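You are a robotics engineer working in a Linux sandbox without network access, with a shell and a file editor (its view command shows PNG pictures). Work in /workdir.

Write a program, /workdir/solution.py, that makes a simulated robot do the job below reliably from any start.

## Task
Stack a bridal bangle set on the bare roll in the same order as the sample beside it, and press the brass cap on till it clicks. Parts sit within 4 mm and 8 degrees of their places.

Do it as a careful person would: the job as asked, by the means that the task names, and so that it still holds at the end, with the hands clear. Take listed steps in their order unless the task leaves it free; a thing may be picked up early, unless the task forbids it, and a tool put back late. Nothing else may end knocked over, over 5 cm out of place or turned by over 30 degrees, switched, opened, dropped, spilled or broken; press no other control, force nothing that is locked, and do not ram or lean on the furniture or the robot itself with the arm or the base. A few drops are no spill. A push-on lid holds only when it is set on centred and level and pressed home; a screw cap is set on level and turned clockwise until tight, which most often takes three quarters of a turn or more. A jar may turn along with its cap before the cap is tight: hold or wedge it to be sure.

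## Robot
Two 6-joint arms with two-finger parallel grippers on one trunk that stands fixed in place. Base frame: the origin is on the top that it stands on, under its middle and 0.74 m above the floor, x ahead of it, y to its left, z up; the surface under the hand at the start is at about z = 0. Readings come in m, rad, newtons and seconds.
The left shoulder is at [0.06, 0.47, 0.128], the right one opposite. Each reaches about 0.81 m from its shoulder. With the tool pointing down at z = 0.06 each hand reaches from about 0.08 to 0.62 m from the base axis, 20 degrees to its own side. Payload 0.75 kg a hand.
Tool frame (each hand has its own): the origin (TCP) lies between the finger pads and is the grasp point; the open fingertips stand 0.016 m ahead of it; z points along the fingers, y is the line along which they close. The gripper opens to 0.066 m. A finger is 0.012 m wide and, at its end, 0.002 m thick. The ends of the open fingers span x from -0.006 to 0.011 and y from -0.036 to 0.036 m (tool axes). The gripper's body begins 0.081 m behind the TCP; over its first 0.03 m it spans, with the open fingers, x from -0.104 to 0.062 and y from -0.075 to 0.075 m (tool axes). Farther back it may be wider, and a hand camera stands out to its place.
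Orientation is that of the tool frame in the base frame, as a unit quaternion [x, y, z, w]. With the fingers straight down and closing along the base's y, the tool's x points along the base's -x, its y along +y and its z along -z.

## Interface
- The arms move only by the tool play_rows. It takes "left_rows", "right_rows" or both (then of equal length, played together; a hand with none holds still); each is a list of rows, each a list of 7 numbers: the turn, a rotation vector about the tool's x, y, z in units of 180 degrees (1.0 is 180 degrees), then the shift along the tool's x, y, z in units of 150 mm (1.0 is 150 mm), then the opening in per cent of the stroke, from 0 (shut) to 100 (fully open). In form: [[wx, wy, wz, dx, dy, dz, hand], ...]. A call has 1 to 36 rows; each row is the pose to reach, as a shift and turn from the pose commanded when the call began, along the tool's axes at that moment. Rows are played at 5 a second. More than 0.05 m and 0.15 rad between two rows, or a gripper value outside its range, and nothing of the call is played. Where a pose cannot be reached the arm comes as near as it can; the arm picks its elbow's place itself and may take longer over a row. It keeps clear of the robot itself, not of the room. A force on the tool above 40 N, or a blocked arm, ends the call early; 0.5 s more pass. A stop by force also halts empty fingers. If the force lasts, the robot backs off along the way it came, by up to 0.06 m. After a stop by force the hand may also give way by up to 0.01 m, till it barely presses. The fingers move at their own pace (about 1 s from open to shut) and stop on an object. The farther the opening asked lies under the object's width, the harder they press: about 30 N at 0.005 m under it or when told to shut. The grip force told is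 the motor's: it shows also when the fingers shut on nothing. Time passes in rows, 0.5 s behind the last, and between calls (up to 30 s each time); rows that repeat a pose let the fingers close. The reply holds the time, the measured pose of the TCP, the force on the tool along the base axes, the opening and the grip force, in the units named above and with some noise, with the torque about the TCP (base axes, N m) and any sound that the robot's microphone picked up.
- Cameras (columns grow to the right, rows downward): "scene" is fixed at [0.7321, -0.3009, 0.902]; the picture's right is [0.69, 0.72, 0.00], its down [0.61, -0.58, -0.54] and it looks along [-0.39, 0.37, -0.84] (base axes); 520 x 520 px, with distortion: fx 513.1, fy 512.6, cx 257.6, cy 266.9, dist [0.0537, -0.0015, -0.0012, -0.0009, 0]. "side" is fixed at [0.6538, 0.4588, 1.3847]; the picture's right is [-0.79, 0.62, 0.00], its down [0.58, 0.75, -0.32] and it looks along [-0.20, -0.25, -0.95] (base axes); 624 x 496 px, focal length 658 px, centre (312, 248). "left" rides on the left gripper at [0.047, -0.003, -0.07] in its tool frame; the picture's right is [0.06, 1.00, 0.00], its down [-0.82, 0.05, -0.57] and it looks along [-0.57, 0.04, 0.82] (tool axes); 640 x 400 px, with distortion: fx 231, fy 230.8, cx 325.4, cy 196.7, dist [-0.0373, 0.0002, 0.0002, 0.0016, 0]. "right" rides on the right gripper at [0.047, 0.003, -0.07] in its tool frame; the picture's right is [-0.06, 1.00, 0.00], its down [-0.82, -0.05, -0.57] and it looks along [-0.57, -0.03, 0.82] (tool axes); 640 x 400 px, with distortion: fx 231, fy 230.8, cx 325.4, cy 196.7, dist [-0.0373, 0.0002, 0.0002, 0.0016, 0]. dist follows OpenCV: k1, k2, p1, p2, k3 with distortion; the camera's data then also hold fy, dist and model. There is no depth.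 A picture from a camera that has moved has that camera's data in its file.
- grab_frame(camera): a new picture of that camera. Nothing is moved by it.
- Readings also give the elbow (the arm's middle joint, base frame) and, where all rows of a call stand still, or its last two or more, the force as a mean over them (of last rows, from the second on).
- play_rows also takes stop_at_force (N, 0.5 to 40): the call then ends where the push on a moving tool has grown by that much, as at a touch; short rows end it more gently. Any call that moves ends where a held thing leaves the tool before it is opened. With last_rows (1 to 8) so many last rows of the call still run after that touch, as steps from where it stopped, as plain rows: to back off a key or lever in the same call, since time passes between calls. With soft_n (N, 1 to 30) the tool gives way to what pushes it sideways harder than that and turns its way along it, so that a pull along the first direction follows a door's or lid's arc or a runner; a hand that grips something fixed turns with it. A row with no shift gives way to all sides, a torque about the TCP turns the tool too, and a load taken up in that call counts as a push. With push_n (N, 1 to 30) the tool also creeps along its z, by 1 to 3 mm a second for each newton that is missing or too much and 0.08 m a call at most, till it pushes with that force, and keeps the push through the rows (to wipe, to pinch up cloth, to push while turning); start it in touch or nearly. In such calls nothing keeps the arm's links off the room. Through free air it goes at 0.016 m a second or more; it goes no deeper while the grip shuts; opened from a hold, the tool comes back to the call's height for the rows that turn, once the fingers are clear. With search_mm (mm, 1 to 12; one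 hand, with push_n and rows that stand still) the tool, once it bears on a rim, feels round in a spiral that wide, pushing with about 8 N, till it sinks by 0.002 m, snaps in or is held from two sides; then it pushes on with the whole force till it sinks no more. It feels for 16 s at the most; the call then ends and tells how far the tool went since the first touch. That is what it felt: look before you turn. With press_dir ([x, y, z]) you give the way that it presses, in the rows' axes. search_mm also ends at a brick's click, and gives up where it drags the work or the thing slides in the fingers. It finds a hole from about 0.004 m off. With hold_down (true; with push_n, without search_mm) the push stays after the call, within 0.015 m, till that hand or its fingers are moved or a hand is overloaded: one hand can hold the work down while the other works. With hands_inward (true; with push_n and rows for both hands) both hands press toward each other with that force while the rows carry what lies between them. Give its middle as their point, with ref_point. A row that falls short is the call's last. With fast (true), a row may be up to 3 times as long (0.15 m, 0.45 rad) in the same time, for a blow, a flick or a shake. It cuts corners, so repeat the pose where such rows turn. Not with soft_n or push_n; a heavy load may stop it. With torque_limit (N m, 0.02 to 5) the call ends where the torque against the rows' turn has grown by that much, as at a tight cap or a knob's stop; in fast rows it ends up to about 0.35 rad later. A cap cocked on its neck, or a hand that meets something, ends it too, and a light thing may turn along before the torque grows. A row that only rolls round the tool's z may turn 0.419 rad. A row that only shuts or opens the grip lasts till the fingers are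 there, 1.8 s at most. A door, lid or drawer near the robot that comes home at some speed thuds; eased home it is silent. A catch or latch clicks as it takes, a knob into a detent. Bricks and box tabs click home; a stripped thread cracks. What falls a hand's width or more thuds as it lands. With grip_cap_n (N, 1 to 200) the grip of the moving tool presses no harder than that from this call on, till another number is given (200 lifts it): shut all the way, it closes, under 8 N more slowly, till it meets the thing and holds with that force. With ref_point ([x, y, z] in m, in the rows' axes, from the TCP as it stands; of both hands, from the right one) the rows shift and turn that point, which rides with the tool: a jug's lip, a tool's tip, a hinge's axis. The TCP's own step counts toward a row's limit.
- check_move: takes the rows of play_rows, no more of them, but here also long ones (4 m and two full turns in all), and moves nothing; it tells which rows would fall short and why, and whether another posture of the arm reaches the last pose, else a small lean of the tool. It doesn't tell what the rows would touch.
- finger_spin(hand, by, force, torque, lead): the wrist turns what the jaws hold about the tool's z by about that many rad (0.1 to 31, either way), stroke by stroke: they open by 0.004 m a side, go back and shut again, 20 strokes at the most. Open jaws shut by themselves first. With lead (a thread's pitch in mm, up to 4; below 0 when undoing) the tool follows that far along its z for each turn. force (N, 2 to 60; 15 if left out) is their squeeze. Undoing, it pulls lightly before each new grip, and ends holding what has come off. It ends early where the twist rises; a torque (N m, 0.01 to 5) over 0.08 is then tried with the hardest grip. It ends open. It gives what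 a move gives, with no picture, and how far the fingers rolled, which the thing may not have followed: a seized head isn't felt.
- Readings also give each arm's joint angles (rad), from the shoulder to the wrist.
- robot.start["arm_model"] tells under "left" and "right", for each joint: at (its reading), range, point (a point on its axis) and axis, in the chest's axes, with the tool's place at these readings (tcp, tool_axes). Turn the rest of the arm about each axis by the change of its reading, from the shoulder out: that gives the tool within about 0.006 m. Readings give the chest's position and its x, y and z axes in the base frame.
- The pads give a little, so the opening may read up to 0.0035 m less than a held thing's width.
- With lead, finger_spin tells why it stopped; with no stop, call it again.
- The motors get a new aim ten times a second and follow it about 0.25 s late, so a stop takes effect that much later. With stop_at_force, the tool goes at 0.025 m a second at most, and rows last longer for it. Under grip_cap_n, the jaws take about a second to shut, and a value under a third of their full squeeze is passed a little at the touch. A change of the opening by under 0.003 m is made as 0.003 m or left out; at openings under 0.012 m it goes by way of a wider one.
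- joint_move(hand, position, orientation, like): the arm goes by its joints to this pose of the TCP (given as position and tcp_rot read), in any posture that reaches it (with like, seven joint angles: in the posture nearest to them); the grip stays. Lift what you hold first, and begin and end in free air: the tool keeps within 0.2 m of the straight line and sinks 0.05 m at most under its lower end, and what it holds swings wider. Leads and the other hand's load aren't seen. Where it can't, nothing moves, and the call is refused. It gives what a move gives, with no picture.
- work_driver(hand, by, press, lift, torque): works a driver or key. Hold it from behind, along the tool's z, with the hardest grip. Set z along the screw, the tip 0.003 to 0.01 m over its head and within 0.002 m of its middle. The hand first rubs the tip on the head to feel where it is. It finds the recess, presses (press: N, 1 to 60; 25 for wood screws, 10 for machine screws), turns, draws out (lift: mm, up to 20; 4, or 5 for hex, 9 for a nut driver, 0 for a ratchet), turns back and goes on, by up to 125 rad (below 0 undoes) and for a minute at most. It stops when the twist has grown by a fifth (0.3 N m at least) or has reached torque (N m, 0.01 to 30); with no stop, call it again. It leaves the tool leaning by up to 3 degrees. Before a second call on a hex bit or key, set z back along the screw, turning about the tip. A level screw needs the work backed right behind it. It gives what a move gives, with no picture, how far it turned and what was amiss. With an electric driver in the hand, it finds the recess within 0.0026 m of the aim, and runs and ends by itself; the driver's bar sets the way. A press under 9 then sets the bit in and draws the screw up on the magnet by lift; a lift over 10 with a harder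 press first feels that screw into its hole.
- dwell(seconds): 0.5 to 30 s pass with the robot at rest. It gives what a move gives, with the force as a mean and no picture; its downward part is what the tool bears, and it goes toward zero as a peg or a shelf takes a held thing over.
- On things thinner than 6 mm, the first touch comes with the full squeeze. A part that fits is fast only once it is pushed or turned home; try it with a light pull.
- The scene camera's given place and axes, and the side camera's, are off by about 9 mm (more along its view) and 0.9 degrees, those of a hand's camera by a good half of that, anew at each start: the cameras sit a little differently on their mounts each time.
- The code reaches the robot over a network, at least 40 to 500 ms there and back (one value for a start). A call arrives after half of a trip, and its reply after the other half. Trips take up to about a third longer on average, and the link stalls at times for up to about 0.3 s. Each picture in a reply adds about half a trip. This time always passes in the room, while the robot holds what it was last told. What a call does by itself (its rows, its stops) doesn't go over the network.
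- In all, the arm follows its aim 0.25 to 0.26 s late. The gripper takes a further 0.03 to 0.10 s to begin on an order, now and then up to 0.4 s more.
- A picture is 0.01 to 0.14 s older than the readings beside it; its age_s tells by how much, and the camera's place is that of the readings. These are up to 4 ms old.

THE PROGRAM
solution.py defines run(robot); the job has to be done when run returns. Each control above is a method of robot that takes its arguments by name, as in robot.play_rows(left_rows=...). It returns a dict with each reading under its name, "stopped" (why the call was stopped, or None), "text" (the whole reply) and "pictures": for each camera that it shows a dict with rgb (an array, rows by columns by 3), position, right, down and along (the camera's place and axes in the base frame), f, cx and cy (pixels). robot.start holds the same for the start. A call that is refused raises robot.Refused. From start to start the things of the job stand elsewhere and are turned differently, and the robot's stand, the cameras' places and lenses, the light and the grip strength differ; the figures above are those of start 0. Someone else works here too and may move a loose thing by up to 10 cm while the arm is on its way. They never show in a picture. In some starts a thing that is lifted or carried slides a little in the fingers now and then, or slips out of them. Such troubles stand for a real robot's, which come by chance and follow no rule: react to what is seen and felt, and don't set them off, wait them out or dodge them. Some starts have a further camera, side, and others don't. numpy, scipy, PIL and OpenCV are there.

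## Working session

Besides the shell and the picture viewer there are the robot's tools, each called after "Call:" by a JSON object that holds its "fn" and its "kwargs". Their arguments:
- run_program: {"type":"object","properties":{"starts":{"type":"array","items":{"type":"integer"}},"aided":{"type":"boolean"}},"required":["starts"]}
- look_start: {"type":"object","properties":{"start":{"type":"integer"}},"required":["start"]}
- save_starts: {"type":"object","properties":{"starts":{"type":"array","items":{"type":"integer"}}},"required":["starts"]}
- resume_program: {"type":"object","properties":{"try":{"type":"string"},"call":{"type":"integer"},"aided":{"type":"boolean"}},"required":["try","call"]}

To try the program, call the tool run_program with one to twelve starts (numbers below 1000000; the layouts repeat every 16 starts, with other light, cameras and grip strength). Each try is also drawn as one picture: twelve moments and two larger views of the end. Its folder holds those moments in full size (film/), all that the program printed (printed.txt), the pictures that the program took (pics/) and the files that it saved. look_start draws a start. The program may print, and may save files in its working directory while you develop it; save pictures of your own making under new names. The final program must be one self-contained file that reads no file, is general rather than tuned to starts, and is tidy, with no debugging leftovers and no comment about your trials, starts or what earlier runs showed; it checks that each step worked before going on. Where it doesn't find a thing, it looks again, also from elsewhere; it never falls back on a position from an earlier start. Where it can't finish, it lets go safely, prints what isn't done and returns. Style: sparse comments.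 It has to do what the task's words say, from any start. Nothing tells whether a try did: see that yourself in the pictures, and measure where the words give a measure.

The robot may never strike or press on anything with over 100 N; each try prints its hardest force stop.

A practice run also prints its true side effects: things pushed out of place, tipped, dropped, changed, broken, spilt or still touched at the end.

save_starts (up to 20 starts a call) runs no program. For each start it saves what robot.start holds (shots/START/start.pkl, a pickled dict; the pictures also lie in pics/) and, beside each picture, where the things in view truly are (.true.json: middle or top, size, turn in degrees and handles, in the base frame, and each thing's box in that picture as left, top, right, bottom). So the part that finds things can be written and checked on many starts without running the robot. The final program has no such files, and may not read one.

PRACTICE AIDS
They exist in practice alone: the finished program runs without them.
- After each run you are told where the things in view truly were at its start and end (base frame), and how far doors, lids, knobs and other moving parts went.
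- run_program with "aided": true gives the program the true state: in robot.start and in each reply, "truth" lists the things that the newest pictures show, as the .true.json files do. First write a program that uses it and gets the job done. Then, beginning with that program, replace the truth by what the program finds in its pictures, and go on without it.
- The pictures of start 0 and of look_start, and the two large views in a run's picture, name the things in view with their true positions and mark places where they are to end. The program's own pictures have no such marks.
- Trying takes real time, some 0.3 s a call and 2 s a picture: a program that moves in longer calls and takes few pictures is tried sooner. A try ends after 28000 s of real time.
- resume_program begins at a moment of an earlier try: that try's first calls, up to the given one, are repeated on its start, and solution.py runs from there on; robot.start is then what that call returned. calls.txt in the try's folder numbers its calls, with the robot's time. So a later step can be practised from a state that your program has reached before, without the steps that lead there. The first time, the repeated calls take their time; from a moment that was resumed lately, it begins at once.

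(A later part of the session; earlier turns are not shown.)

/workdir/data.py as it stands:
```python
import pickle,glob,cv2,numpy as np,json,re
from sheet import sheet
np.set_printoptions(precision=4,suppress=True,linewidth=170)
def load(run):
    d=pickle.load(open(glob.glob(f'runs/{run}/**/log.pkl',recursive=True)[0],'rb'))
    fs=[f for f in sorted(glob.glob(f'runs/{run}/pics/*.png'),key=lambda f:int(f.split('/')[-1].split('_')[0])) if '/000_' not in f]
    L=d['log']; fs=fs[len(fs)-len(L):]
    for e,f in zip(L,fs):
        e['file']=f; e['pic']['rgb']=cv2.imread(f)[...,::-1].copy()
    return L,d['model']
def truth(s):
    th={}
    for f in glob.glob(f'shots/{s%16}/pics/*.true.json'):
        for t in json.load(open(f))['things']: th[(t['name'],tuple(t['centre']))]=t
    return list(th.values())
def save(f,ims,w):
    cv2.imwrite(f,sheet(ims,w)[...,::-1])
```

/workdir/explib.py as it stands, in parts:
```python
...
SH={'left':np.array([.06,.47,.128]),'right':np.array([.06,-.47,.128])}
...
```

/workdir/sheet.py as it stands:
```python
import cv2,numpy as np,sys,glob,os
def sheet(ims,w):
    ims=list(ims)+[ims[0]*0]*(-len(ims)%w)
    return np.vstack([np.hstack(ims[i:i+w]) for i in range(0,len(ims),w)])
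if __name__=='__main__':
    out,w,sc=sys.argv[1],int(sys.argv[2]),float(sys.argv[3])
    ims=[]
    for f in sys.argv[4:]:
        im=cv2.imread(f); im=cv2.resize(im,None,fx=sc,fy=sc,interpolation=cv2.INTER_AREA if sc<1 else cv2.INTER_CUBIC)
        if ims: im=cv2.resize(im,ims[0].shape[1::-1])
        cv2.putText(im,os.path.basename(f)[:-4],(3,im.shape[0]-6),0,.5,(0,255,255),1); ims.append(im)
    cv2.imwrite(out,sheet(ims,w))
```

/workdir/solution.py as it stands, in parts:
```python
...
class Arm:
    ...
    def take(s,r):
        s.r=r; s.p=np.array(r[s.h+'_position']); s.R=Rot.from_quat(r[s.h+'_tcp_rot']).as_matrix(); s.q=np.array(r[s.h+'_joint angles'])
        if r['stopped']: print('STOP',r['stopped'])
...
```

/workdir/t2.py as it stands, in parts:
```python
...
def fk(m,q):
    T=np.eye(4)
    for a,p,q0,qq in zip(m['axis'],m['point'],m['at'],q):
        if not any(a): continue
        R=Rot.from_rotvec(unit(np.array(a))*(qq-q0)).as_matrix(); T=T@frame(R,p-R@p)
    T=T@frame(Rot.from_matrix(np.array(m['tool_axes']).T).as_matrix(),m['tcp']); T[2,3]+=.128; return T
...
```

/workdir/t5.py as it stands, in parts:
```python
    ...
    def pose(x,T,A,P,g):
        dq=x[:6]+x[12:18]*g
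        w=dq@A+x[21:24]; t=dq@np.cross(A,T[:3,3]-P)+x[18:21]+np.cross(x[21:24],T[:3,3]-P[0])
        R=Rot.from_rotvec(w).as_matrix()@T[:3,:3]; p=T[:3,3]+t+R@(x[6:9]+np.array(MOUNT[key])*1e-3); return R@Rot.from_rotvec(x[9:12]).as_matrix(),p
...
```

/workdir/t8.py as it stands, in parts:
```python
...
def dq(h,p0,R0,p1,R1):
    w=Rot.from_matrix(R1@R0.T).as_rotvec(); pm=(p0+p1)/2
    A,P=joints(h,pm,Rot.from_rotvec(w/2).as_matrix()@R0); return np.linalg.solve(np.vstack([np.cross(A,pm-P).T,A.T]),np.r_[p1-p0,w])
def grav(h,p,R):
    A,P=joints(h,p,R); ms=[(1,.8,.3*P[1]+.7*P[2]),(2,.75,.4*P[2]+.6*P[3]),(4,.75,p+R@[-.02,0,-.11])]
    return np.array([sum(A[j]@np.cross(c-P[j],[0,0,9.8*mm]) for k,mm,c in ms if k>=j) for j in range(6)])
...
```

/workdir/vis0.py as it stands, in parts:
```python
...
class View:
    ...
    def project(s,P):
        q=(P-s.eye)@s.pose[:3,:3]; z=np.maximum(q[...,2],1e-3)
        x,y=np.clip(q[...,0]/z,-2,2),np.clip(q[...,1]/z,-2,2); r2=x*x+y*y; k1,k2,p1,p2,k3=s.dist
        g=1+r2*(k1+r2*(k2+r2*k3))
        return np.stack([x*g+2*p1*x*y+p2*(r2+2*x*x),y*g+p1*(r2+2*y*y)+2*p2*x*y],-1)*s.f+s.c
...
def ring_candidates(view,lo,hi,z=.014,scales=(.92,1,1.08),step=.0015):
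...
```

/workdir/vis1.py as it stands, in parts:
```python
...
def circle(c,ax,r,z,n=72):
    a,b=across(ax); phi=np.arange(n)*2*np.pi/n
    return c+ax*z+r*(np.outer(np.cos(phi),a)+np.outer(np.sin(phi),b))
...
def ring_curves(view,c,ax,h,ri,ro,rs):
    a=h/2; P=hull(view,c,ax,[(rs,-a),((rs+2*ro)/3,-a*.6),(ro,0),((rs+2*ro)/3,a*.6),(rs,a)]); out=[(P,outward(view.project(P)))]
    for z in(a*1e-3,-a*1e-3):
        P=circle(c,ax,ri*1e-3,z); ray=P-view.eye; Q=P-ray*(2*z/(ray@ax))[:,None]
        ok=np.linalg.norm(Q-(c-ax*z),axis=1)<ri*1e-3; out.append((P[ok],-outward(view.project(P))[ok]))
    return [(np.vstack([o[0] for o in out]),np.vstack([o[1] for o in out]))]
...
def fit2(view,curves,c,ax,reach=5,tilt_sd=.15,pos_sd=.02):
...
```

```bash
cd /workdir; python3 t8.py
```

```text
[-1.3  2.9 -8.9] [ -3  -4 -19   0   2   4] [-584  326 -523   14 -104  -17] [-7.6 -3.8 -0.3] [-9.6, 6.7, -3.5]
[ 0.5  1.3 -3.4] [-3 -8  5  1 -9  3] [  0   2  47  -1 -58   1] [-7.6 -3.9 -0.3] [2.5, -1.3, 3.8]
[ 0.2  1.3 -2.5] [ -3  -7   6   1 -11   3] [  0   2  61   0 -62   0] [-7.6 -3.8 -0.3] [1.3, -1.4, 3.5]
[ 0.2  0.8 -2.9] [ -2  -9   7   1 -11   4] [ -1   9  54   0 -63  -1] [-7.7 -3.8 -0.3] [1.7, -1.4, 2.5]
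[ 0.1  0.4 -3.7] [ 0 -9  5 -2 -7  5] [ -2  12  50   3 -64  -1] [-7.7 -3.8 -0.3] [2.1, -1.8, 3.8]
[-0.6  1.3 -3. ] [-1 -5  1 -2 -7  4] [  1  12  46   0 -58   1] [-7.7 -3.7 -0.3] [2.0, -1.9, 2.3]
[-0.5  1.  -3.1] [ 0 -7  3 -2 -7  5] [  0  21  35   0 -55  -1] [-7.7 -3.7 -0.3] [2.5, -1.3, 3.1]
[-0.8  1.1 -3.7] [ 0 -7  2 -1 -8  7] [ 0  1  1  0  1 -2] [-7.7 -3.7 -0.3] [0.0, -1.0, 2.4]
[ -3.9   3.4 -20. ] [ -1 -26 -18   0   3   2] [  0  -1 -17  -1  45   4] [-7.7 -3.7 -0.3] [-3.3, 3.2, -3.5]
[ -1.3   1.1 -29. ] [  0 -47 -10  -1   1  -1] [  -1  -11 -124    1  151    4] [-7.8 -3.8 -0.3] [-0.3, 0.8, -4.1]
[  0.3  -0.2 -27.3] [  0 -40 -16  -1   5   0] [   0  -11 -154    0  161   -2] [-7.8 -3.8 -0.3] [-0.8, 1.4, -5.2]
[  0.4  -0.3 -23.9] [  1 -43   0  -1  -6   0] [  0   0  55   1 -58   0] [-7.8 -3.8 -0.3] [11.2, -8.2, 3.9]
[ -0.2   0.2 -21.2] [  0 -38  -1  -1  -4   0] [  0  -3  63   0 -67   0] [-7.7 -3.8 -0.3] [10.0, -6.9, 2.2]
[ -1.6   1.3 -18.7] [  1 -30  -7  -3  -3   1] [  0   0  60   1 -63  -1] [-7.7 -3.8 -0.3] [8.6, -6.8, 1.5]
[ -1.5   1.4 -11.9] [  0 -19  -4  -3  -3   0] [  0   1  46   0 -59   1] [-7.7 -3.8 -0.3] [5.3, -4.5, 1.8]
[-1.   0.9 -3.2] [ 0 -4 -2 -2 -3 -1] [  0   1  40  -1 -58   1] [-7.7 -3.7 -0.3] [1.5, 0.0, 2.0]
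[-1.3  1.2 -3.1] [ 0 -3 -4 -2 -2 -1] [  0  18  38   0 -56   0] [-7.7 -3.7 -0.3] [1.4, -1.3, 3.2]
[-1.3  1.3 -3.6] [ 0 -4 -3 -1 -4 -2] [ 0  1 -1 -1  2  1] [-7.7 -3.7 -0.3] [1.3, -0.7, 3.1]
[ -4.3   3.1 -19.1] [  1 -24 -18  -3   3   2] [ -1   0 -21   2  49  -3] [-7.7 -3.7 -0.3] [-5.4, 3.3, -2.9]
[ -1.9   1.3 -28.8] [  1 -45 -13  -1   2  -2] [   0  -12 -121   -2  149    3] [-7.8 -3.8 -0.3] [-0.4, -0.1, -4.0]
[  0.2  -0.5 -26.6] [  1 -41 -13  -1   2  -2] [   0   -8 -160   -1  164    0] [-7.8 -3.8 -0.3] [0.3, 0.2, -3.4]
[  1.6   1.3 -24.2] [ -4 -44  -1   2  -4  -5] [ -1 -10  93  -1 -86  -3] [-7.7 -3.8 -0.3] [10.9, -7.8, 1.9]
[-1.5  1.4 -9.1] [  0  -7 -15   0   3  -2] [  0  23 -98   1  46   1] [-7.9 -3.9 -0.3] [-11.0, 6.2, -4.8]
[ -0.1  -1.9 -20.2] [  4 -39   5  -4  -7   4] [ 15  -1  59  -2 -37  14] [-7.8 -3.8 -0.3] [8.9, -7.2, 2.0]
[  2.3  -1.  -22.6] [  0 -44   3  -2  -1   0] [ -1 -38  37   0   1  -1] [-7.7 -3.8 -0.3] [10.7, -6.6, 1.1]
[-2.8  1.  -8.8] [  2  -8 -12  -2  -4   1] [ 11   8 -24  -4  -1  13] [-7.7 -3.8 -0.3] [-9.1, 6.2, -2.7]
[  1.3   1.1 -23.7] [ -4 -43   0   2  -5  -7] [-29  -5  48   6 -18 -29] [-7.7 -3.8 -0.3] [10.3, -7.4, 2.2]
[  0.4  -0.3 -24.2] [ -1 -44  -1   1  -4  -3] [  0  -6  16   0 -10   0] [-7.6 -3.8 -0.3] [9.6, -7.9, 2.7]
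[-1.6  1.9 -8.2] [ -1  -7 -13   0   0  -3] [ -1  24 -66   1  12  -1] [-7.8 -3.8 -0.3] [-8.9, 7.0, -3.8]
[ -0.6   1.5 -21.7] [ -2 -30 -16   0   2  -2] [ -8   0  -7   3  31 -10] [-7.8 -3.8 -0.3] [-1.1, 2.1, -3.7]
[  0.7  -1.3 -23.7] [  2 -48   8  -2  -9   1] [ 11  -3  51  -3 -42  12] [-7.7 -3.8 -0.3] [10.2, -8.0, 1.7]
[ -2.1   0.5 -16.3] [  3 -19 -17  -4   3   2] [ 24  -2 -36  -5  22  26] [-7.7 -3.8 -0.3] [-7.1, 5.5, -4.6]
[  1.7   0.7 -23.3] [ -4 -45   4   3  -7  -5] [-34 -30  68   6 -22 -36] [-7.6 -3.8 -0.3] [10.8, -7.5, 2.3]
004_start1/ left  | 0: 0.0 3.1 ±1.0 | 1: 3.2 18.0 ±3.0 | 2: 1.9 8.1 ±4.0 | 3: 0.0 1.0 ±3.1 | 4: 4.7 4.2 ±2.7 | 5: 0.0 1.3 ±3.6
004_start1/ right  | 0: 0.0 3.0 ±1.0 | 1: 3.2 20.2 ±3.1 | 2: 2.6 9.0 ±3.4 | 3: 0.0 1.6 ±2.7 | 4: -4.7 4.7 ±2.4 | 5: 0.0 2.2 ±3.7
004_start3/ left  | 0: 0.0 2.8 ±0.9 | 1: 3.2 19.6 ±3.4 | 2: 2.3 6.3 ±4.0 | 3: 0.0 0.7 ±2.5 | 4: -4.1 3.7 ±2.7 | 5: 0.0 1.4 ±2.8
004_start3/ right  | 0: 0.0 3.3 ±1.4 | 1: 3.2 17.5 ±3.3 | 2: 1.6 7.8 ±3.6 | 3: 0.0 1.3 ±2.8 | 4: 9.3 3.6 ±3.0 | 5: 0.0 2.3 ±2.8
004_start4/ left  | 0: 0.0 2.0 ±1.4 | 1: 3.4 20.0 ±3.0 | 2: 1.9 8.0 ±3.7 | 3: 0.0 0.9 ±1.8 | 4: 6.7 3.7 ±2.8 | 5: 0.0 2.0 ±2.8
004_start4/ right  | 0: 0.0 3.0 ±1.3 | 1: 3.3 18.2 ±3.4 | 2: 1.6 6.8 ±3.8 | 3: 0.0 1.5 ±2.9 | 4: 6.9 3.8 ±2.8 | 5: 0.0 2.0 ±3.9
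```

```bash
cd /workdir; cat > t9.py <<'E'
from t8 import *
import matplotlib; 
E
cat > t9.py <<'E'
from t8 import *
im=np.full((900,1800,3),255,np.uint8); cols=[(255,0,0),(0,160,0),(0,0,255),(200,0,200),(0,160,200),(0,0,0)]; n=0
for f in sorted(glob.glob('runs/004*/lag.pkl')):
    O=pickle.load(open(f,'rb'))
    for h in SH:
        E=[e for e in O if e['h']==h and e['k'].get('step')==.005]
        lag=np.array([dq(h,e['p'],e['R'],e['cp'],e['cR']) for e in E])*1e3; mv=np.array([dq(h,e['p0'],e['R0'],e['p'],e['R']) for e in E])*1e3; G=np.array([grav(h,e['p'],e['R']) for e in E])
        s=''
        for j in (1,2,4):
            for b in range(3):
                k=np.arange(len(E))//21==b
                s+=' [%.1f %d %d]'%(G[k,j].mean(),*[np.nan_to_num(np.median(lag[k&(sg*mv[:,j]>3),j])) for sg in(-1,1)])
            s+=' |'
        print(s)
        for j in range(6):
            ox,oy=300+600*(j%3),(150 if j<3 else 225)+450*(j//3); sc=5 if j in(1,2) else 12
            cv2.line(im,(ox-280,oy),(ox+280,oy),(180,)*3); cv2.line(im,(ox,oy-130),(ox,oy+200),(180,)*3)
            for l,m in list(zip(lag[:,j],mv[:,j]))[21:]: cv2.circle(im,(int(ox+np.arcsinh(m/2)*50),int(oy-l*sc)),2,cols[n],-1)
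        n+=1
cv2.imwrite('v/a.png',im)
E
python3 t9.py
```

```text
 [-5.6 -33 -1] [-7.7 -44 -7] [-8.8 -48 -7] | [-3.6 -14 0] [-3.8 -15 3] [-4.0 -15 0] | [-0.1 -3 4] [-0.3 -7 2] [-0.5 -7 1] |
 [-5.6 -36 -1] [-7.7 -45 -1] [-8.8 -50 -3] | [-3.6 -14 1] [-3.8 -18 -1] [-4.0 -19 -1] | [-0.1 -3 5] [-0.3 -2 4] [-0.5 -3 6] |
 [-5.6 -36 -3] [-7.7 -44 -3] [-8.8 -48 -3] | [-3.6 -11 0] [-3.8 -15 -2] [-4.0 -17 -7] | [-0.1 -5 2] [-0.3 -3 4] [-0.5 -1 6] |
 [-5.6 -34 -3] [-7.7 -43 -6] [-8.8 -50 -8] | [-3.6 -13 0] [-3.8 -14 2] [-4.0 -13 2] | [-0.1 -4 2] [-0.3 -7 0] [-0.5 -9 0] |
 [-5.6 -36 0] [-7.7 -46 -5] [-8.8 -53 -6] | [-3.6 -17 2] [-3.8 -11 1] [-4.0 -13 2] | [-0.1 -2 7] [-0.3 -6 0] [-0.5 -8 -1] |
 [-5.6 -36 -4] [-7.7 -43 -5] [-8.8 -49 -6] | [-3.6 -12 2] [-3.8 -15 0] [-4.0 -14 1] | [-0.1 -7 0] [-0.3 -3 2] [-0.5 -6 1] |
```

View /workdir/v/a.png

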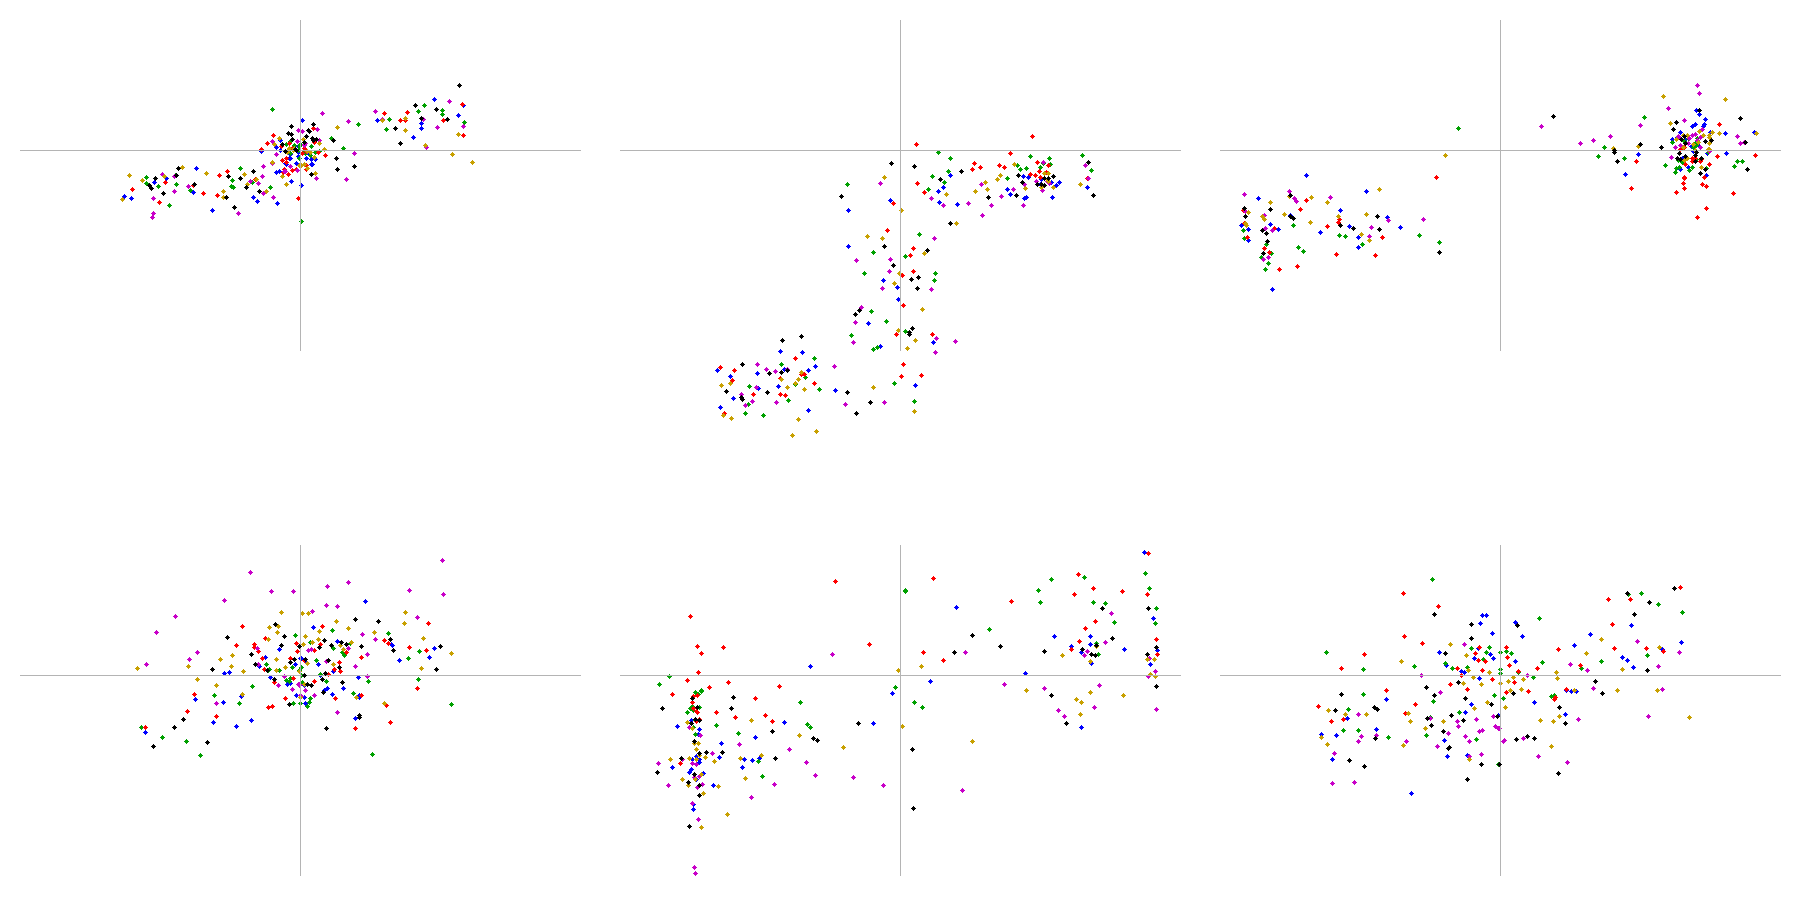

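Call:
{"fn": "save_starts", "kwargs": {"starts": [100,101,102,103,104,105,106,107,108,109,110,111,112,113,114,115,116,117,118,119]}}

```text
shots/100: start.pkl, pics/000_scene.true.json, pics/000_right.true.json, pics/000_left.true.json, pics/000_side.true.json
shots/101: start.pkl, pics/000_scene.true.json, pics/000_right.true.json, pics/000_left.true.json, pics/000_side.true.json
shots/102: start.pkl, pics/000_scene.true.json, pics/000_right.true.json, pics/000_left.true.json, pics/000_side.true.json
shots/103: start.pkl, pics/000_scene.true.json, pics/000_right.true.json, pics/000_left.true.json, pics/000_side.true.json
shots/104: start.pkl, pics/000_scene.true.json, pics/000_right.true.json, pics/000_left.true.json, pics/000_side.true.json
shots/105: start.pkl, pics/000_scene.true.json, pics/000_right.true.json, pics/000_left.true.json, pics/000_side.true.json
shots/106: start.pkl, pics/000_scene.true.json, pics/000_right.true.json, pics/000_left.true.json, pics/000_side.true.json
shots/107: start.pkl, pics/000_scene.true.json, pics/000_right.true.json, pics/000_left.true.json, pics/000_side.true.json
shots/108: start.pkl, pics/000_scene.true.json, pics/000_right.true.json, pics/000_left.true.json, pics/000_side.true.json
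shots/109: start.pkl, pics/000_scene.true.json, pics/000_right.true.json, pics/000_left.true.json, pics/000_side.true.json
shots/110: start.pkl, pics/000_scene.true.json, pics/000_right.true.json, pics/000_left.true.json, pics/000_side.true.json
shots/111: start.pkl, pics/000_scene.true.json, pics/000_right.true.json, pics/000_left.true.json, pics/000_side.true.json
shots/112: start.pkl, pics/000_scene.true.json, pics/000_right.true.json, pics/000_left.true.json, pics/000_side.true.json
shots/113: start.pkl, pics/000_scene.true.json, pics/000_right.true.json, pics/000_left.true.json, pics/000_side.true.json
shots/114: start.pkl, pics/000_scene.true.json, pics/000_right.true.json, pics/000_left.true.json, pics/000_side.true.json
shots/115: start.pkl, pics/000_scene.true.json, pics/000_right.true.json, pics/000_left.true.json, pics/000_side.true.json
shots/116: start.pkl, pics/000_scene.true.json, pics/000_right.true.json, pics/000_left.true.json, pics/000_side.true.json
shots/117: start.pkl, pics/000_scene.true.json, pics/000_right.true.json, pics/000_left.true.json, pics/000_side.true.json
shots/118: start.pkl, pics/000_scene.true.json, pics/000_right.true.json, pics/000_left.true.json, pics/000_side.true.json
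shots/119: start.pkl, pics/000_scene.true.json, pics/000_right.true.json, pics/000_left.true.json, pics/000_side.true.json
```

```bash
cd /workdir; cat > t10.py <<'E'
from data import *; from vis1 import *; import os
rows=[]; mats=[]
for s in sorted(map(int,os.listdir('shots'))):
    st=pickle.load(open(f'shots/{s}/start.pkl','rb'))
    T=[t for f in glob.glob(f'shots/{s}/pics/*.true.json') for t in json.load(open(f))['things'] if t['name'].endswith('bangle')]; C=np.array([t['centre'] for t in T])
    if s>=100 and s%5==0: print(s,list(st['pictures']),st['pictures']['left']['f'],[t['centre'] for t in T if 'gold' in t['name']][:1],[t['centre'] for t in truth(s) if 'gold' in t['name']])
    for h in('left','right'):
        v=View(st['pictures'][h]); F=v.feat[:200].reshape(-1,3); k=(.75*F[:,1]-.5*F[:,2]>.13)&(F[:,0]>4.4); mat=np.median(F[k],0); mats.append(mat)
        for c,sc in ring_candidates(v,np.maximum(v.eye[:2]-.25,(.1,-.6)),np.minimum(v.eye[:2]+.25,(.62,.7))):
            d=np.linalg.norm(C-c,axis=1)
            if sc<.85: continue
            r=fit2(v,lambda v,c,a:ring_curves(v,c,a,10,26.95,29.75,29.2),c,UP,4)
            if r and r['q']>.7:
                col=np.median(v.at(v.feat,v.project(circle(r['c'],r['ax'],.0283,.002))),0)-mat
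                rows.append((T[d.argmin()]['name'].split()[-2] if d.min()<.045 else '?',col))
print('mat',np.mean(mats,0),np.std(mats,0),np.min(mats,0),np.max(mats,0))
im=np.full((700,1400,3),200,np.uint8); CC=dict(red=(255,0,0),green=(0,150,0),gold=(200,130,0),white=(255,255,255),black=(0,0,0),pink=(255,0,255),blue=(0,0,255))
for k in [*CC,'?']:
    A=np.array([c for n,c in rows if n==k]); print(k,len(A),np.round(A.mean(0),2),np.round(A.std(0),2),np.round(A.min(0),2),np.round(A.max(0),2))
    for c in A:
        cv2.circle(im,(int(350+c[1]*220),int(400-c[2]*220)),2,CC.get(k,(0,255,255)),-1); cv2.circle(im,(int(1050+c[0]*300),int(400-c[2]*220)),2,CC.get(k,(0,255,255)),-1)
cv2.imwrite('v/a.png',im[...,::-1])
L,_=load('003_start0')
for e in L[:8]:
    v=View(e['pic']); print(np.round(e['R'].T@(v.eye-e['p'])*1e3,1),np.round(e['R'].T@v.pose[:3,2],4),np.round(e['R'].T@v.pose[:3,0],4))
E
python3 t10.py
```

```text
100 ['scene', 'right', 'left', 'side'] 231.0 [[0.221, -0.073, 0.015]] [[0.221, -0.073, 0.015], [0.51, 0.312, 0.014]]
105 ['scene', 'right', 'left', 'side'] 231.0 [[0.252, -0.074, 0.015]] [[0.252, -0.074, 0.015], [0.482, 0.3, 0.015]]
110 ['scene', 'right', 'left', 'side'] 231.0 [[0.26, -0.073, 0.015]] [[0.26, -0.073, 0.015], [0.498, 0.325, 0.015]]
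115 ['scene', 'right', 'left', 'side'] 231.0 [[0.227, -0.024, 0.015]] [[0.227, -0.024, 0.015], [0.473, 0.335, 0.015]]
mat [ 5.1086  0.3086 -0.0364] [0.1104 0.1129 0.1179] [ 4.9197  0.0808 -0.2895] [5.3781 1.1227 0.7508]
red 154 [-0.24  0.66  0.43] [0.09 0.1  0.06] [-0.46  0.48  0.33] [-0.06  0.94  0.66]
green 129 [-0.38 -0.66  0.24] [0.09 0.08 0.02] [-0.7  -0.85  0.19] [-0.13 -0.48  0.26]
gold 43 [-0.1   0.03  0.85] [0.12 0.07 0.15] [-0.33 -0.17  0.4 ] [0.32 0.1  1.12]
white 4 [ 0.22 -0.19  0.2 ] [0.01 0.02 0.04] [ 0.2  -0.21  0.14] [ 0.23 -0.17  0.26]
black 33 [-0.58 -0.03  0.17] [0.06 0.02 0.1 ] [-0.73 -0.07  0.06] [-0.46  0.01  0.54]
pink 9 [0.02 0.38 0.12] [0.07 0.02 0.01] [-0.16  0.34  0.08] [0.08 0.43 0.13]
blue 11 [-0.2  -0.2  -0.51] [0.09 0.02 0.05] [-0.37 -0.22 -0.63] [-0.12 -0.17 -0.46]
? 81 [-0.11  0.05 -0.16] [0.15 0.31 0.38] [-0.85 -0.62 -0.63] [0.13 0.66 0.65]
[ 47.3  -2.6 -69.7] [-0.5742  0.035   0.818 ] [ 0.0594  0.9982 -0.0011]
[ 47.5  -2.5 -69.7] [-0.5755  0.0344  0.817 ] [0.06   0.9982 0.0002]
[ 47.4  -2.5 -69.9] [-0.5736  0.035   0.8184] [ 0.06    0.9982 -0.0007]
[ 47.6  -2.5 -69.5] [-0.5756  0.0342  0.817 ] [0.0598 0.9982 0.0004]
[ 47.4  -2.3 -69.6] [-0.5762  0.0355  0.8166] [0.0618 0.9981 0.0002]
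[ 47.1  -2.5 -69.4] [-0.5762  0.0348  0.8166] [0.0609 0.9981 0.0004]
[ 47.1  -3.  -69.5] [-0.5775  0.0343  0.8157] [ 0.0582  0.9983 -0.0008]
[ 47.3  -2.2 -69.6] [-0.5732  0.0349  0.8186] [0.0609 0.9981 0.    ]
```

View /workdir/v/a.png

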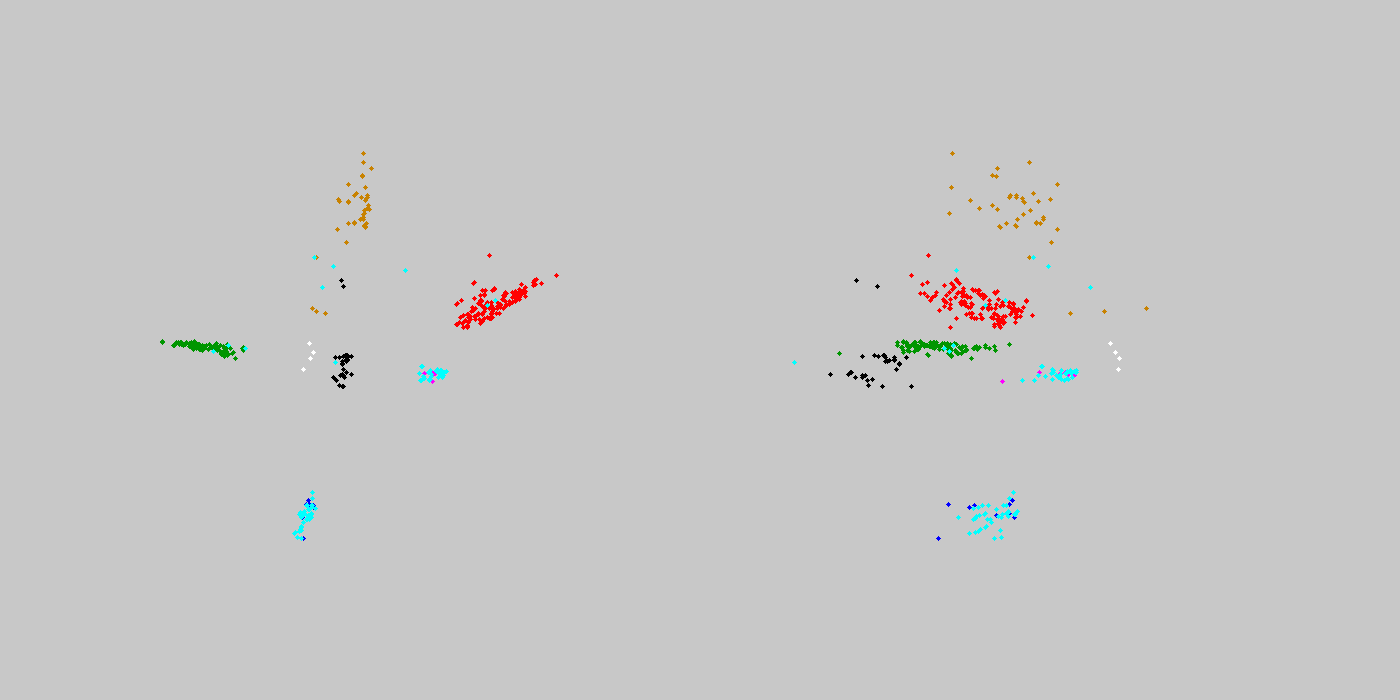

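```bash
cd /workdir; cat > t11.py <<'E'
from t2 import *
for run in ['003_start0','003_start5']:
  L,M=load(run)
  for h in('left','right'):
    D=[]
    for e in L:
        if e['h']!=h: continue
        T=fk(M[h],e['q']); v=View(e['pic'])
        D.append(np.r_[(T[:3,3]-e['p'])*1e3,Rot.from_matrix(T[:3,:3].T@v.pose[:3,:3]).as_rotvec()*1e3,Rot.from_matrix(e['R'].T@v.pose[:3,:3]).as_rotvec()*1e3,T[:3,:3].T@(v.eye-e['p'])*1e3,T[:3,:3].T@(v.eye-T[:3,3])*1e3])
    print(h,np.round(np.mean(D,0),1),'\n    ',np.round(np.std(D,0),1))
E
python3 t11.py
```

```text
left [   0.    -0.     0.1 -491.1 -461.5 1459.5 -491.3 -461.6 1459.2   47.4   -2.6  -69.5   47.5   -2.6  -69.4] 
     [0.2 0.2 0.3 1.1 1.  1.  1.  1.2 1.  0.3 0.2 0.2 0.3 0.3 0.3]
right [  -0.    -0.    -0.2 -469.6 -498.7 1573.1 -469.3 -498.7 1573.9   47.9    3.1  -69.5   47.9    3.1  -69.7] 
     [0.2 0.3 0.3 0.8 0.9 1.  0.8 0.9 0.8 0.3 0.3 0.2 0.3 0.3 0.2]
left [   0.     0.1    0.1 -489.  -462.5 1461.3 -489.  -462.4 1461.    47.3   -3.1  -69.5   47.3   -3.1  -69.4] 
     [0.2 0.2 0.3 1.1 1.1 1.  1.  1.1 1.  0.3 0.2 0.2 0.3 0.3 0.3]
right [   0.1    0.1   -0.  -468.1 -498.1 1575.8 -467.8 -498.5 1575.7   47.2    2.3  -69.5   47.3    2.3  -69.5] 
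     [0.2 0.1 0.3 0.9 1.4 1.  1.2 1.2 0.8 0.4 0.2 0.3 0.3 0.2 0.3]
```

```bash
cd /workdir; mkdir -p src; cat > src/a_geom.py <<'E'
"""Stack bangles on the bare roll in the sample's order and press the brass cap on.

Everything is found with the hand cameras. Each camera is located against its own
fingers, and the arms' errors are solved from repeated sightings of the loose parts.
"""
from collections import Counter, namedtuple
from functools import partial
from itertools import product

import cv2
import numpy as np
from numpy.linalg import inv, norm
from scipy import ndimage
from scipy.optimize import least_squares
from scipy.spatial.transform import Rotation as Rot

UP = np.array([0.0, 0.0, 1.0])

# Sizes of the parts, in metres.
BOARD_TOP = 0.009
FOOT_TOP, FOOT_RADIUS = 0.023, 0.048
ROLL_TOP, ROLL_RADIUS = 0.1375, 0.026
PEG = 0.0085
BORE, RIM = 0.02695, 0.02975
CAP_RADIUS, KNOB = 0.0284, 0.0145
HEIGHT = {"gold": 0.012, "white": 0.010, "black": 0.010, "red": 0.008, "green": 0.008,
          "pink": 0.008, "blue": 0.008, "cap": 0.009}

# (radius, height) profiles: foot, column and peg from the roll's top; the cap from its disc's middle.
FOOT = [(FOOT_RADIUS, BOARD_TOP - ROLL_TOP), (FOOT_RADIUS, FOOT_TOP - ROLL_TOP - 0.0015),
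        (FOOT_RADIUS - 0.0015, FOOT_TOP - ROLL_TOP)]
ROLL_HEAD = [(ROLL_RADIUS, -0.006), (0.0217, 0.0)]
ROLL_PEG = [(0.0048, 0.0), (0.0048, PEG - 0.0018), (0.0033, PEG - 0.0003)]
CAP_DISC = [(CAP_RADIUS, -0.0045), (CAP_RADIUS, 0.0045)]
CAP_KNOB = [(0.008, 0.0045), (0.008, 0.0045 + KNOB)]


class Trouble(Exception):
    """A step did not work out."""


def unit(v):
    return v / norm(v, axis=-1, keepdims=True)


def frame(rotation, position):
    rotation = np.asarray(rotation)
    pose = np.zeros(rotation.shape[:-2] + (4, 4))
    pose[..., :3, :3], pose[..., :3, 3], pose[..., 3, 3] = rotation, position, 1
    return pose


def twist(shift_and_turn):
    return frame(Rot.from_rotvec(shift_and_turn[3:]).as_matrix(), shift_and_turn[:3])


def shifted(pose, shift):
    return frame(pose[:3, :3], pose[:3, 3] + shift)


def apply(pose, points):
    return points @ pose[:3, :3].T + pose[:3, 3]


def turn_between(a, b):
    return Rot.from_matrix(a[:3, :3].T @ b[:3, :3]).as_rotvec()


def swing(a, b):
    """The shortest rotation that takes unit vector a to unit vector b."""
    axis = np.cross(a, b)
    return Rot.from_rotvec(axis * np.arctan2(norm(axis), a @ b) / max(norm(axis), 1e-12)).as_matrix()


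def heading(angle):
    return np.stack([np.cos(angle), np.sin(angle), np.zeros_like(angle)], -1)


def bearing(v):
    return np.arctan2(v[..., 1], v[..., 0])


def apart(a, b):
    return norm((a - b)[..., :2], axis=-1)


def across(axis):
    a = unit(np.cross([0.0, 1.0, 0.0] if abs(axis[1]) < 0.9 else UP, axis))
    return a, np.cross(axis, a)


def circle(centre, axis, radius, height=0.0, n=72):
    a, b = across(axis)
    angle = np.arange(n) * 2 * np.pi / n
    return centre + axis * height + radius * (np.outer(np.cos(angle), a) + np.outer(np.sin(angle), b))


def pointing(yaw, lean):
    """Tool axes with the fingers down, their tips leaning by `lean` toward `yaw`."""
    return Rot.from_euler("ZY", [yaw, np.pi - lean]).as_matrix()


E
cat > src/b_vision.py <<'E'
# ---------------------------------------------------------------- vision

# Brightness, red-green and yellow-blue.
OPPONENT = np.array([[1 / 3, 1 / 3, 1 / 3], [1.6, -1.6, 0], [0.8, 0.8, -1.6]], np.float32).T

# Log colours relative to the board's cloth: mean and spread.
COLOURS = {
    "red": ((-0.35, 0.90, 0.58), (0.30, 0.28, 0.17)),
    "green": ((-0.45, -0.80, 0.26), (0.30, 0.22, 0.14)),
    "gold": ((-0.20, 0.05, 1.15), (0.35, 0.13, 0.28)),
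    "white": ((0.10, -0.19, 0.25), (0.20, 0.09, 0.11)),
    "black": ((-0.75, -0.12, 0.14), (0.24, 0.11, 0.13)),
    "pink": ((-0.05, 0.45, 0.13), (0.25, 0.15, 0.09)),
    "blue": ((-0.30, -0.22, -0.60), (0.30, 0.12, 0.22)),
}
BEIGE = ((-0.10, -0.08, 0.62), (0.28, 0.08, 0.11))

# The three edges that outline a fingertip, in tool axes, y counted from the pad.
FINGER_EDGES = np.array([[(0.0152, 0.01295, -0.0100), (0.0098, 0.00227, 0.0157)],
                         [(0.0098, 0.0, 0.0157), (0.0001, 0.0, 0.0157)],
                         [(0.0001, 0.0, 0.0157), (-0.0127, 0.00356, -0.0200)]])

Fit = namedtuple("Fit", "centre axis quality seen")


def colour_cost(colour, model):
    mean, spread = model
    return (((colour - np.array(mean)) / spread) ** 2).sum(-1)


def camera_pose(picture):
    axes = np.array([picture["right"], picture["down"], picture["along"]], float).T
    return frame(Rot.from_matrix(axes).as_matrix(), picture["position"])


def finger_edges(opening, sign):
    return (FINGER_EDGES + [0, opening / 2, 0]) * [1, sign, 1]


class View:
    """A picture with its camera's pose and a mask of what is hidden in it."""

    def __init__(self, picture, pose):
        rgb = np.asarray(picture["rgb"], np.float32)
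        self.pose = pose
        self.focal = np.array([picture["f"], picture.get("fy", picture["f"])])
        self.middle = np.array([picture["cx"], picture["cy"]]) - 0.5
        self.distortion = np.array(picture.get("dist", np.zeros(5)), float)
        self.linear = cv2.GaussianBlur(rgb @ OPPONENT / 130, (0, 0), 0.6)
        self.colour = cv2.GaussianBlur(np.log(rgb + 20) @ OPPONENT, (0, 0), 0.6)
        self.hidden = np.zeros(rgb.shape[:2], np.uint8)

    @property
    def eye(self):
        return self.pose[:3, 3]

    def project(self, points):
        local = (points - self.eye) @ self.pose[:3, :3]
        flat = local[..., :2] / np.maximum(local[..., 2:], 1e-3)
        flat /= np.maximum(norm(flat, axis=-1, keepdims=True) / 2.6, 1)
        x, y = flat[..., 0], flat[..., 1]
        k1, k2, p1, p2, k3 = self.distortion
        r2 = x * x + y * y
        gain = 1 + r2 * (k1 + r2 * (k2 + r2 * k3))
        return np.stack([x * gain + 2 * p1 * x * y + p2 * (r2 + 2 * x * x),
                         y * gain + p1 * (r2 + 2 * y * y) + 2 * p2 * x * y], -1) * self.focal + self.middle

    @staticmethod
    def sample(image, pixels, outside=0):
        grid = np.asarray(pixels, np.float32)
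        values = cv2.remap(image, grid.reshape(-1, grid.shape[-2], 2), None, cv2.INTER_LINEAR,
                           borderMode=cv2.BORDER_CONSTANT, borderValue=outside)
        return values.reshape(grid.shape[:-1] + image.shape[2:])

    def sees(self, pixels):
        return self.sample(self.hidden, pixels, 255) == 0

    def colours_at(self, points):
        pixels = self.project(points)
        return np.where(self.sees(pixels)[..., None], self.sample(self.colour, pixels), np.nan)

    def hide(self, points):
        cv2.fillConvexPoly(self.hidden, cv2.convexHull(np.round(self.project(points)).astype(np.int32)), 255)

    def hide_fingers(self, tool, opening):
        rows, columns = self.hidden.shape
        for sign, border in ((-1, -200), (1, columns + 200)):
            edge = self.project(apply(tool, finger_edges(opening, sign).reshape(-1, 3)))
            root = edge[-1] + (edge[-1] - edge[-2]) * 4
            shape = np.round([(border, edge[0, 1] - 15), *edge, root, (border, rows)]).astype(np.int32)
            cv2.fillPoly(self.hidden, [shape], 255)
            cv2.polylines(self.hidden, [shape], True, 255, 5)

    def balance(self, cloth=None):
        """Make the colours relative to the board's cloth, and return the cloth's own."""
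        pixels = self.colour[::3, ::3][self.hidden[::3, ::3] == 0]
        pixels = pixels[pixels[:, 0] > np.median(pixels[:, 0]) - 0.5]
        if cloth is None:
            purple = pixels[np.argsort(pixels[:, 1] - pixels[:, 2])]
            cloth = np.median(purple[int(0.8 * len(purple)):int(0.9 * len(purple))], 0)
        for _ in range(3):
            near = norm(pixels[:, 1:] - cloth[1:], axis=1) < 0.1
            if near.mean() > 0.05:
                cloth = np.median(pixels[near], 0)
        self.colour -= cloth
        return cloth


def outward(pixels):
    along = np.roll(pixels, -1, 0) - np.roll(pixels, 1, 0) + 1e-9
    normals = unit(np.stack([along[:, 1], -along[:, 0]], 1))
    return normals * np.sign(((pixels - pixels.mean(0)) * normals).sum())


def silhouette(view, centre, axis, profile):
    """Points along the outline of a convex turned body, and their normals in the picture."""
    points = np.vstack([circle(centre, axis, r, z) for r, z in profile])
    pixels = view.project(points)
    loop = cv2.convexHull(pixels.astype(np.float32), returnPoints=False).ravel()
    loop = np.r_[loop, loop[0]]
    run = np.r_[0, np.cumsum(norm(np.diff(pixels[loop], axis=0), axis=1))]
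    even = np.linspace(0, run[-1], int(np.clip(run[-1] / 2, 12, 120)), endpoint=False)
    points = np.stack([np.interp(even, run, points[loop, k]) for k in range(3)], 1)
    return points, outward(view.project(points))


def turned_outline(profiles, view, centre, axis):
    """The visible outlines of bodies that stand on one another."""
    curves, covered = [], np.zeros_like(view.hidden)
    for profile in profiles[::-1]:
        points, normals = silhouette(view, centre, axis, profile)
        pixels = view.project(points)
        free = view.sample(covered, pixels) == 0
        curves.append((points[free], normals[free]))
        shape = [np.round(pixels).astype(np.int32)]
        cv2.fillPoly(covered, shape, 255)
        cv2.polylines(covered, shape, True, 255, 3)
    return curves


def part_outline(kind, view, centre, axis):
    if kind == "cap":
        return turned_outline([CAP_DISC, CAP_KNOB], view, centre, axis)[1:]
    half = HEIGHT[kind] / 2
    pieces = [silhouette(view, centre, axis, [(RIM - 0.00055, -half), (RIM, -half / 2),
                                              (RIM, half / 2), (RIM - 0.00055, half)])]
    for z in (half, -half):
        points = circle(centre, axis, BORE, z)
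        rays = points - view.eye
        through = points - rays * (2 * z / (rays @ axis))[:, None]
        free = norm(through - centre + axis * z, axis=1) < BORE
        pieces.append((points[free], -outward(view.project(points))[free]))
    return [tuple(map(np.vstack, zip(*pieces)))]


def stand_outline(stack_top, capped=False):
    floor, top = FOOT_TOP - ROLL_TOP, stack_top - ROLL_TOP
    profiles = [FOOT]
    if capped:
        return partial(turned_outline, [FOOT, [(RIM, floor), (RIM, 0), (CAP_RADIUS, HEIGHT["cap"])]])
    if top > floor + 0.001:
        profiles.append([(RIM, floor), (RIM, top)])
    head = [(ROLL_RADIUS, top)] + ROLL_HEAD if top < ROLL_HEAD[0][1] else [(0.0235, -0.0025), ROLL_HEAD[1]]
    return partial(turned_outline, profiles + [head, ROLL_PEG])


def find_edges(view, points, normals, reach):
    """For each visible outline point, the offset to the likeliest edge, and a weight."""
    pixels = view.project(points)
    inner = pixels - normals * (0.0016 * view.focal[0] / norm(points - view.eye, axis=1))[:, None]
    seen = view.sees(pixels + 3 * normals) & view.sees(inner) if len(points) else np.zeros(0, bool)
    if seen.sum() < 5:
        return points[:0], normals[:0], np.zeros(0), np.zeros(0)
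    points, pixels, normals, inner = points[seen], pixels[seen], normals[seen], inner[seen]
    steps = np.arange(-np.ceil(reach) - 2, np.ceil(reach) + 2.1, 0.5)
    lines = pixels[:, None] + normals[:, None] * steps[:, None]
    colours = view.sample(view.colour, lines).reshape(-1, 3)

    def likeness(where):
        known = view.sample(view.colour, where)
        distance = (colours ** 2).sum(1)[:, None] + (known ** 2).sum(1) - 2 * colours @ known.T
        return (1 / (1 + distance / 0.01) ** 2).mean(1).reshape(lines.shape[:2])

    inside = likeness(inner)
    inside /= inside + likeness(np.vstack([pixels + normals * (reach / 2 + 1), pixels + normals * (reach + 2)]))
    linear = view.sample(view.linear, lines)
    slope, score = np.zeros((2, *inside.shape))
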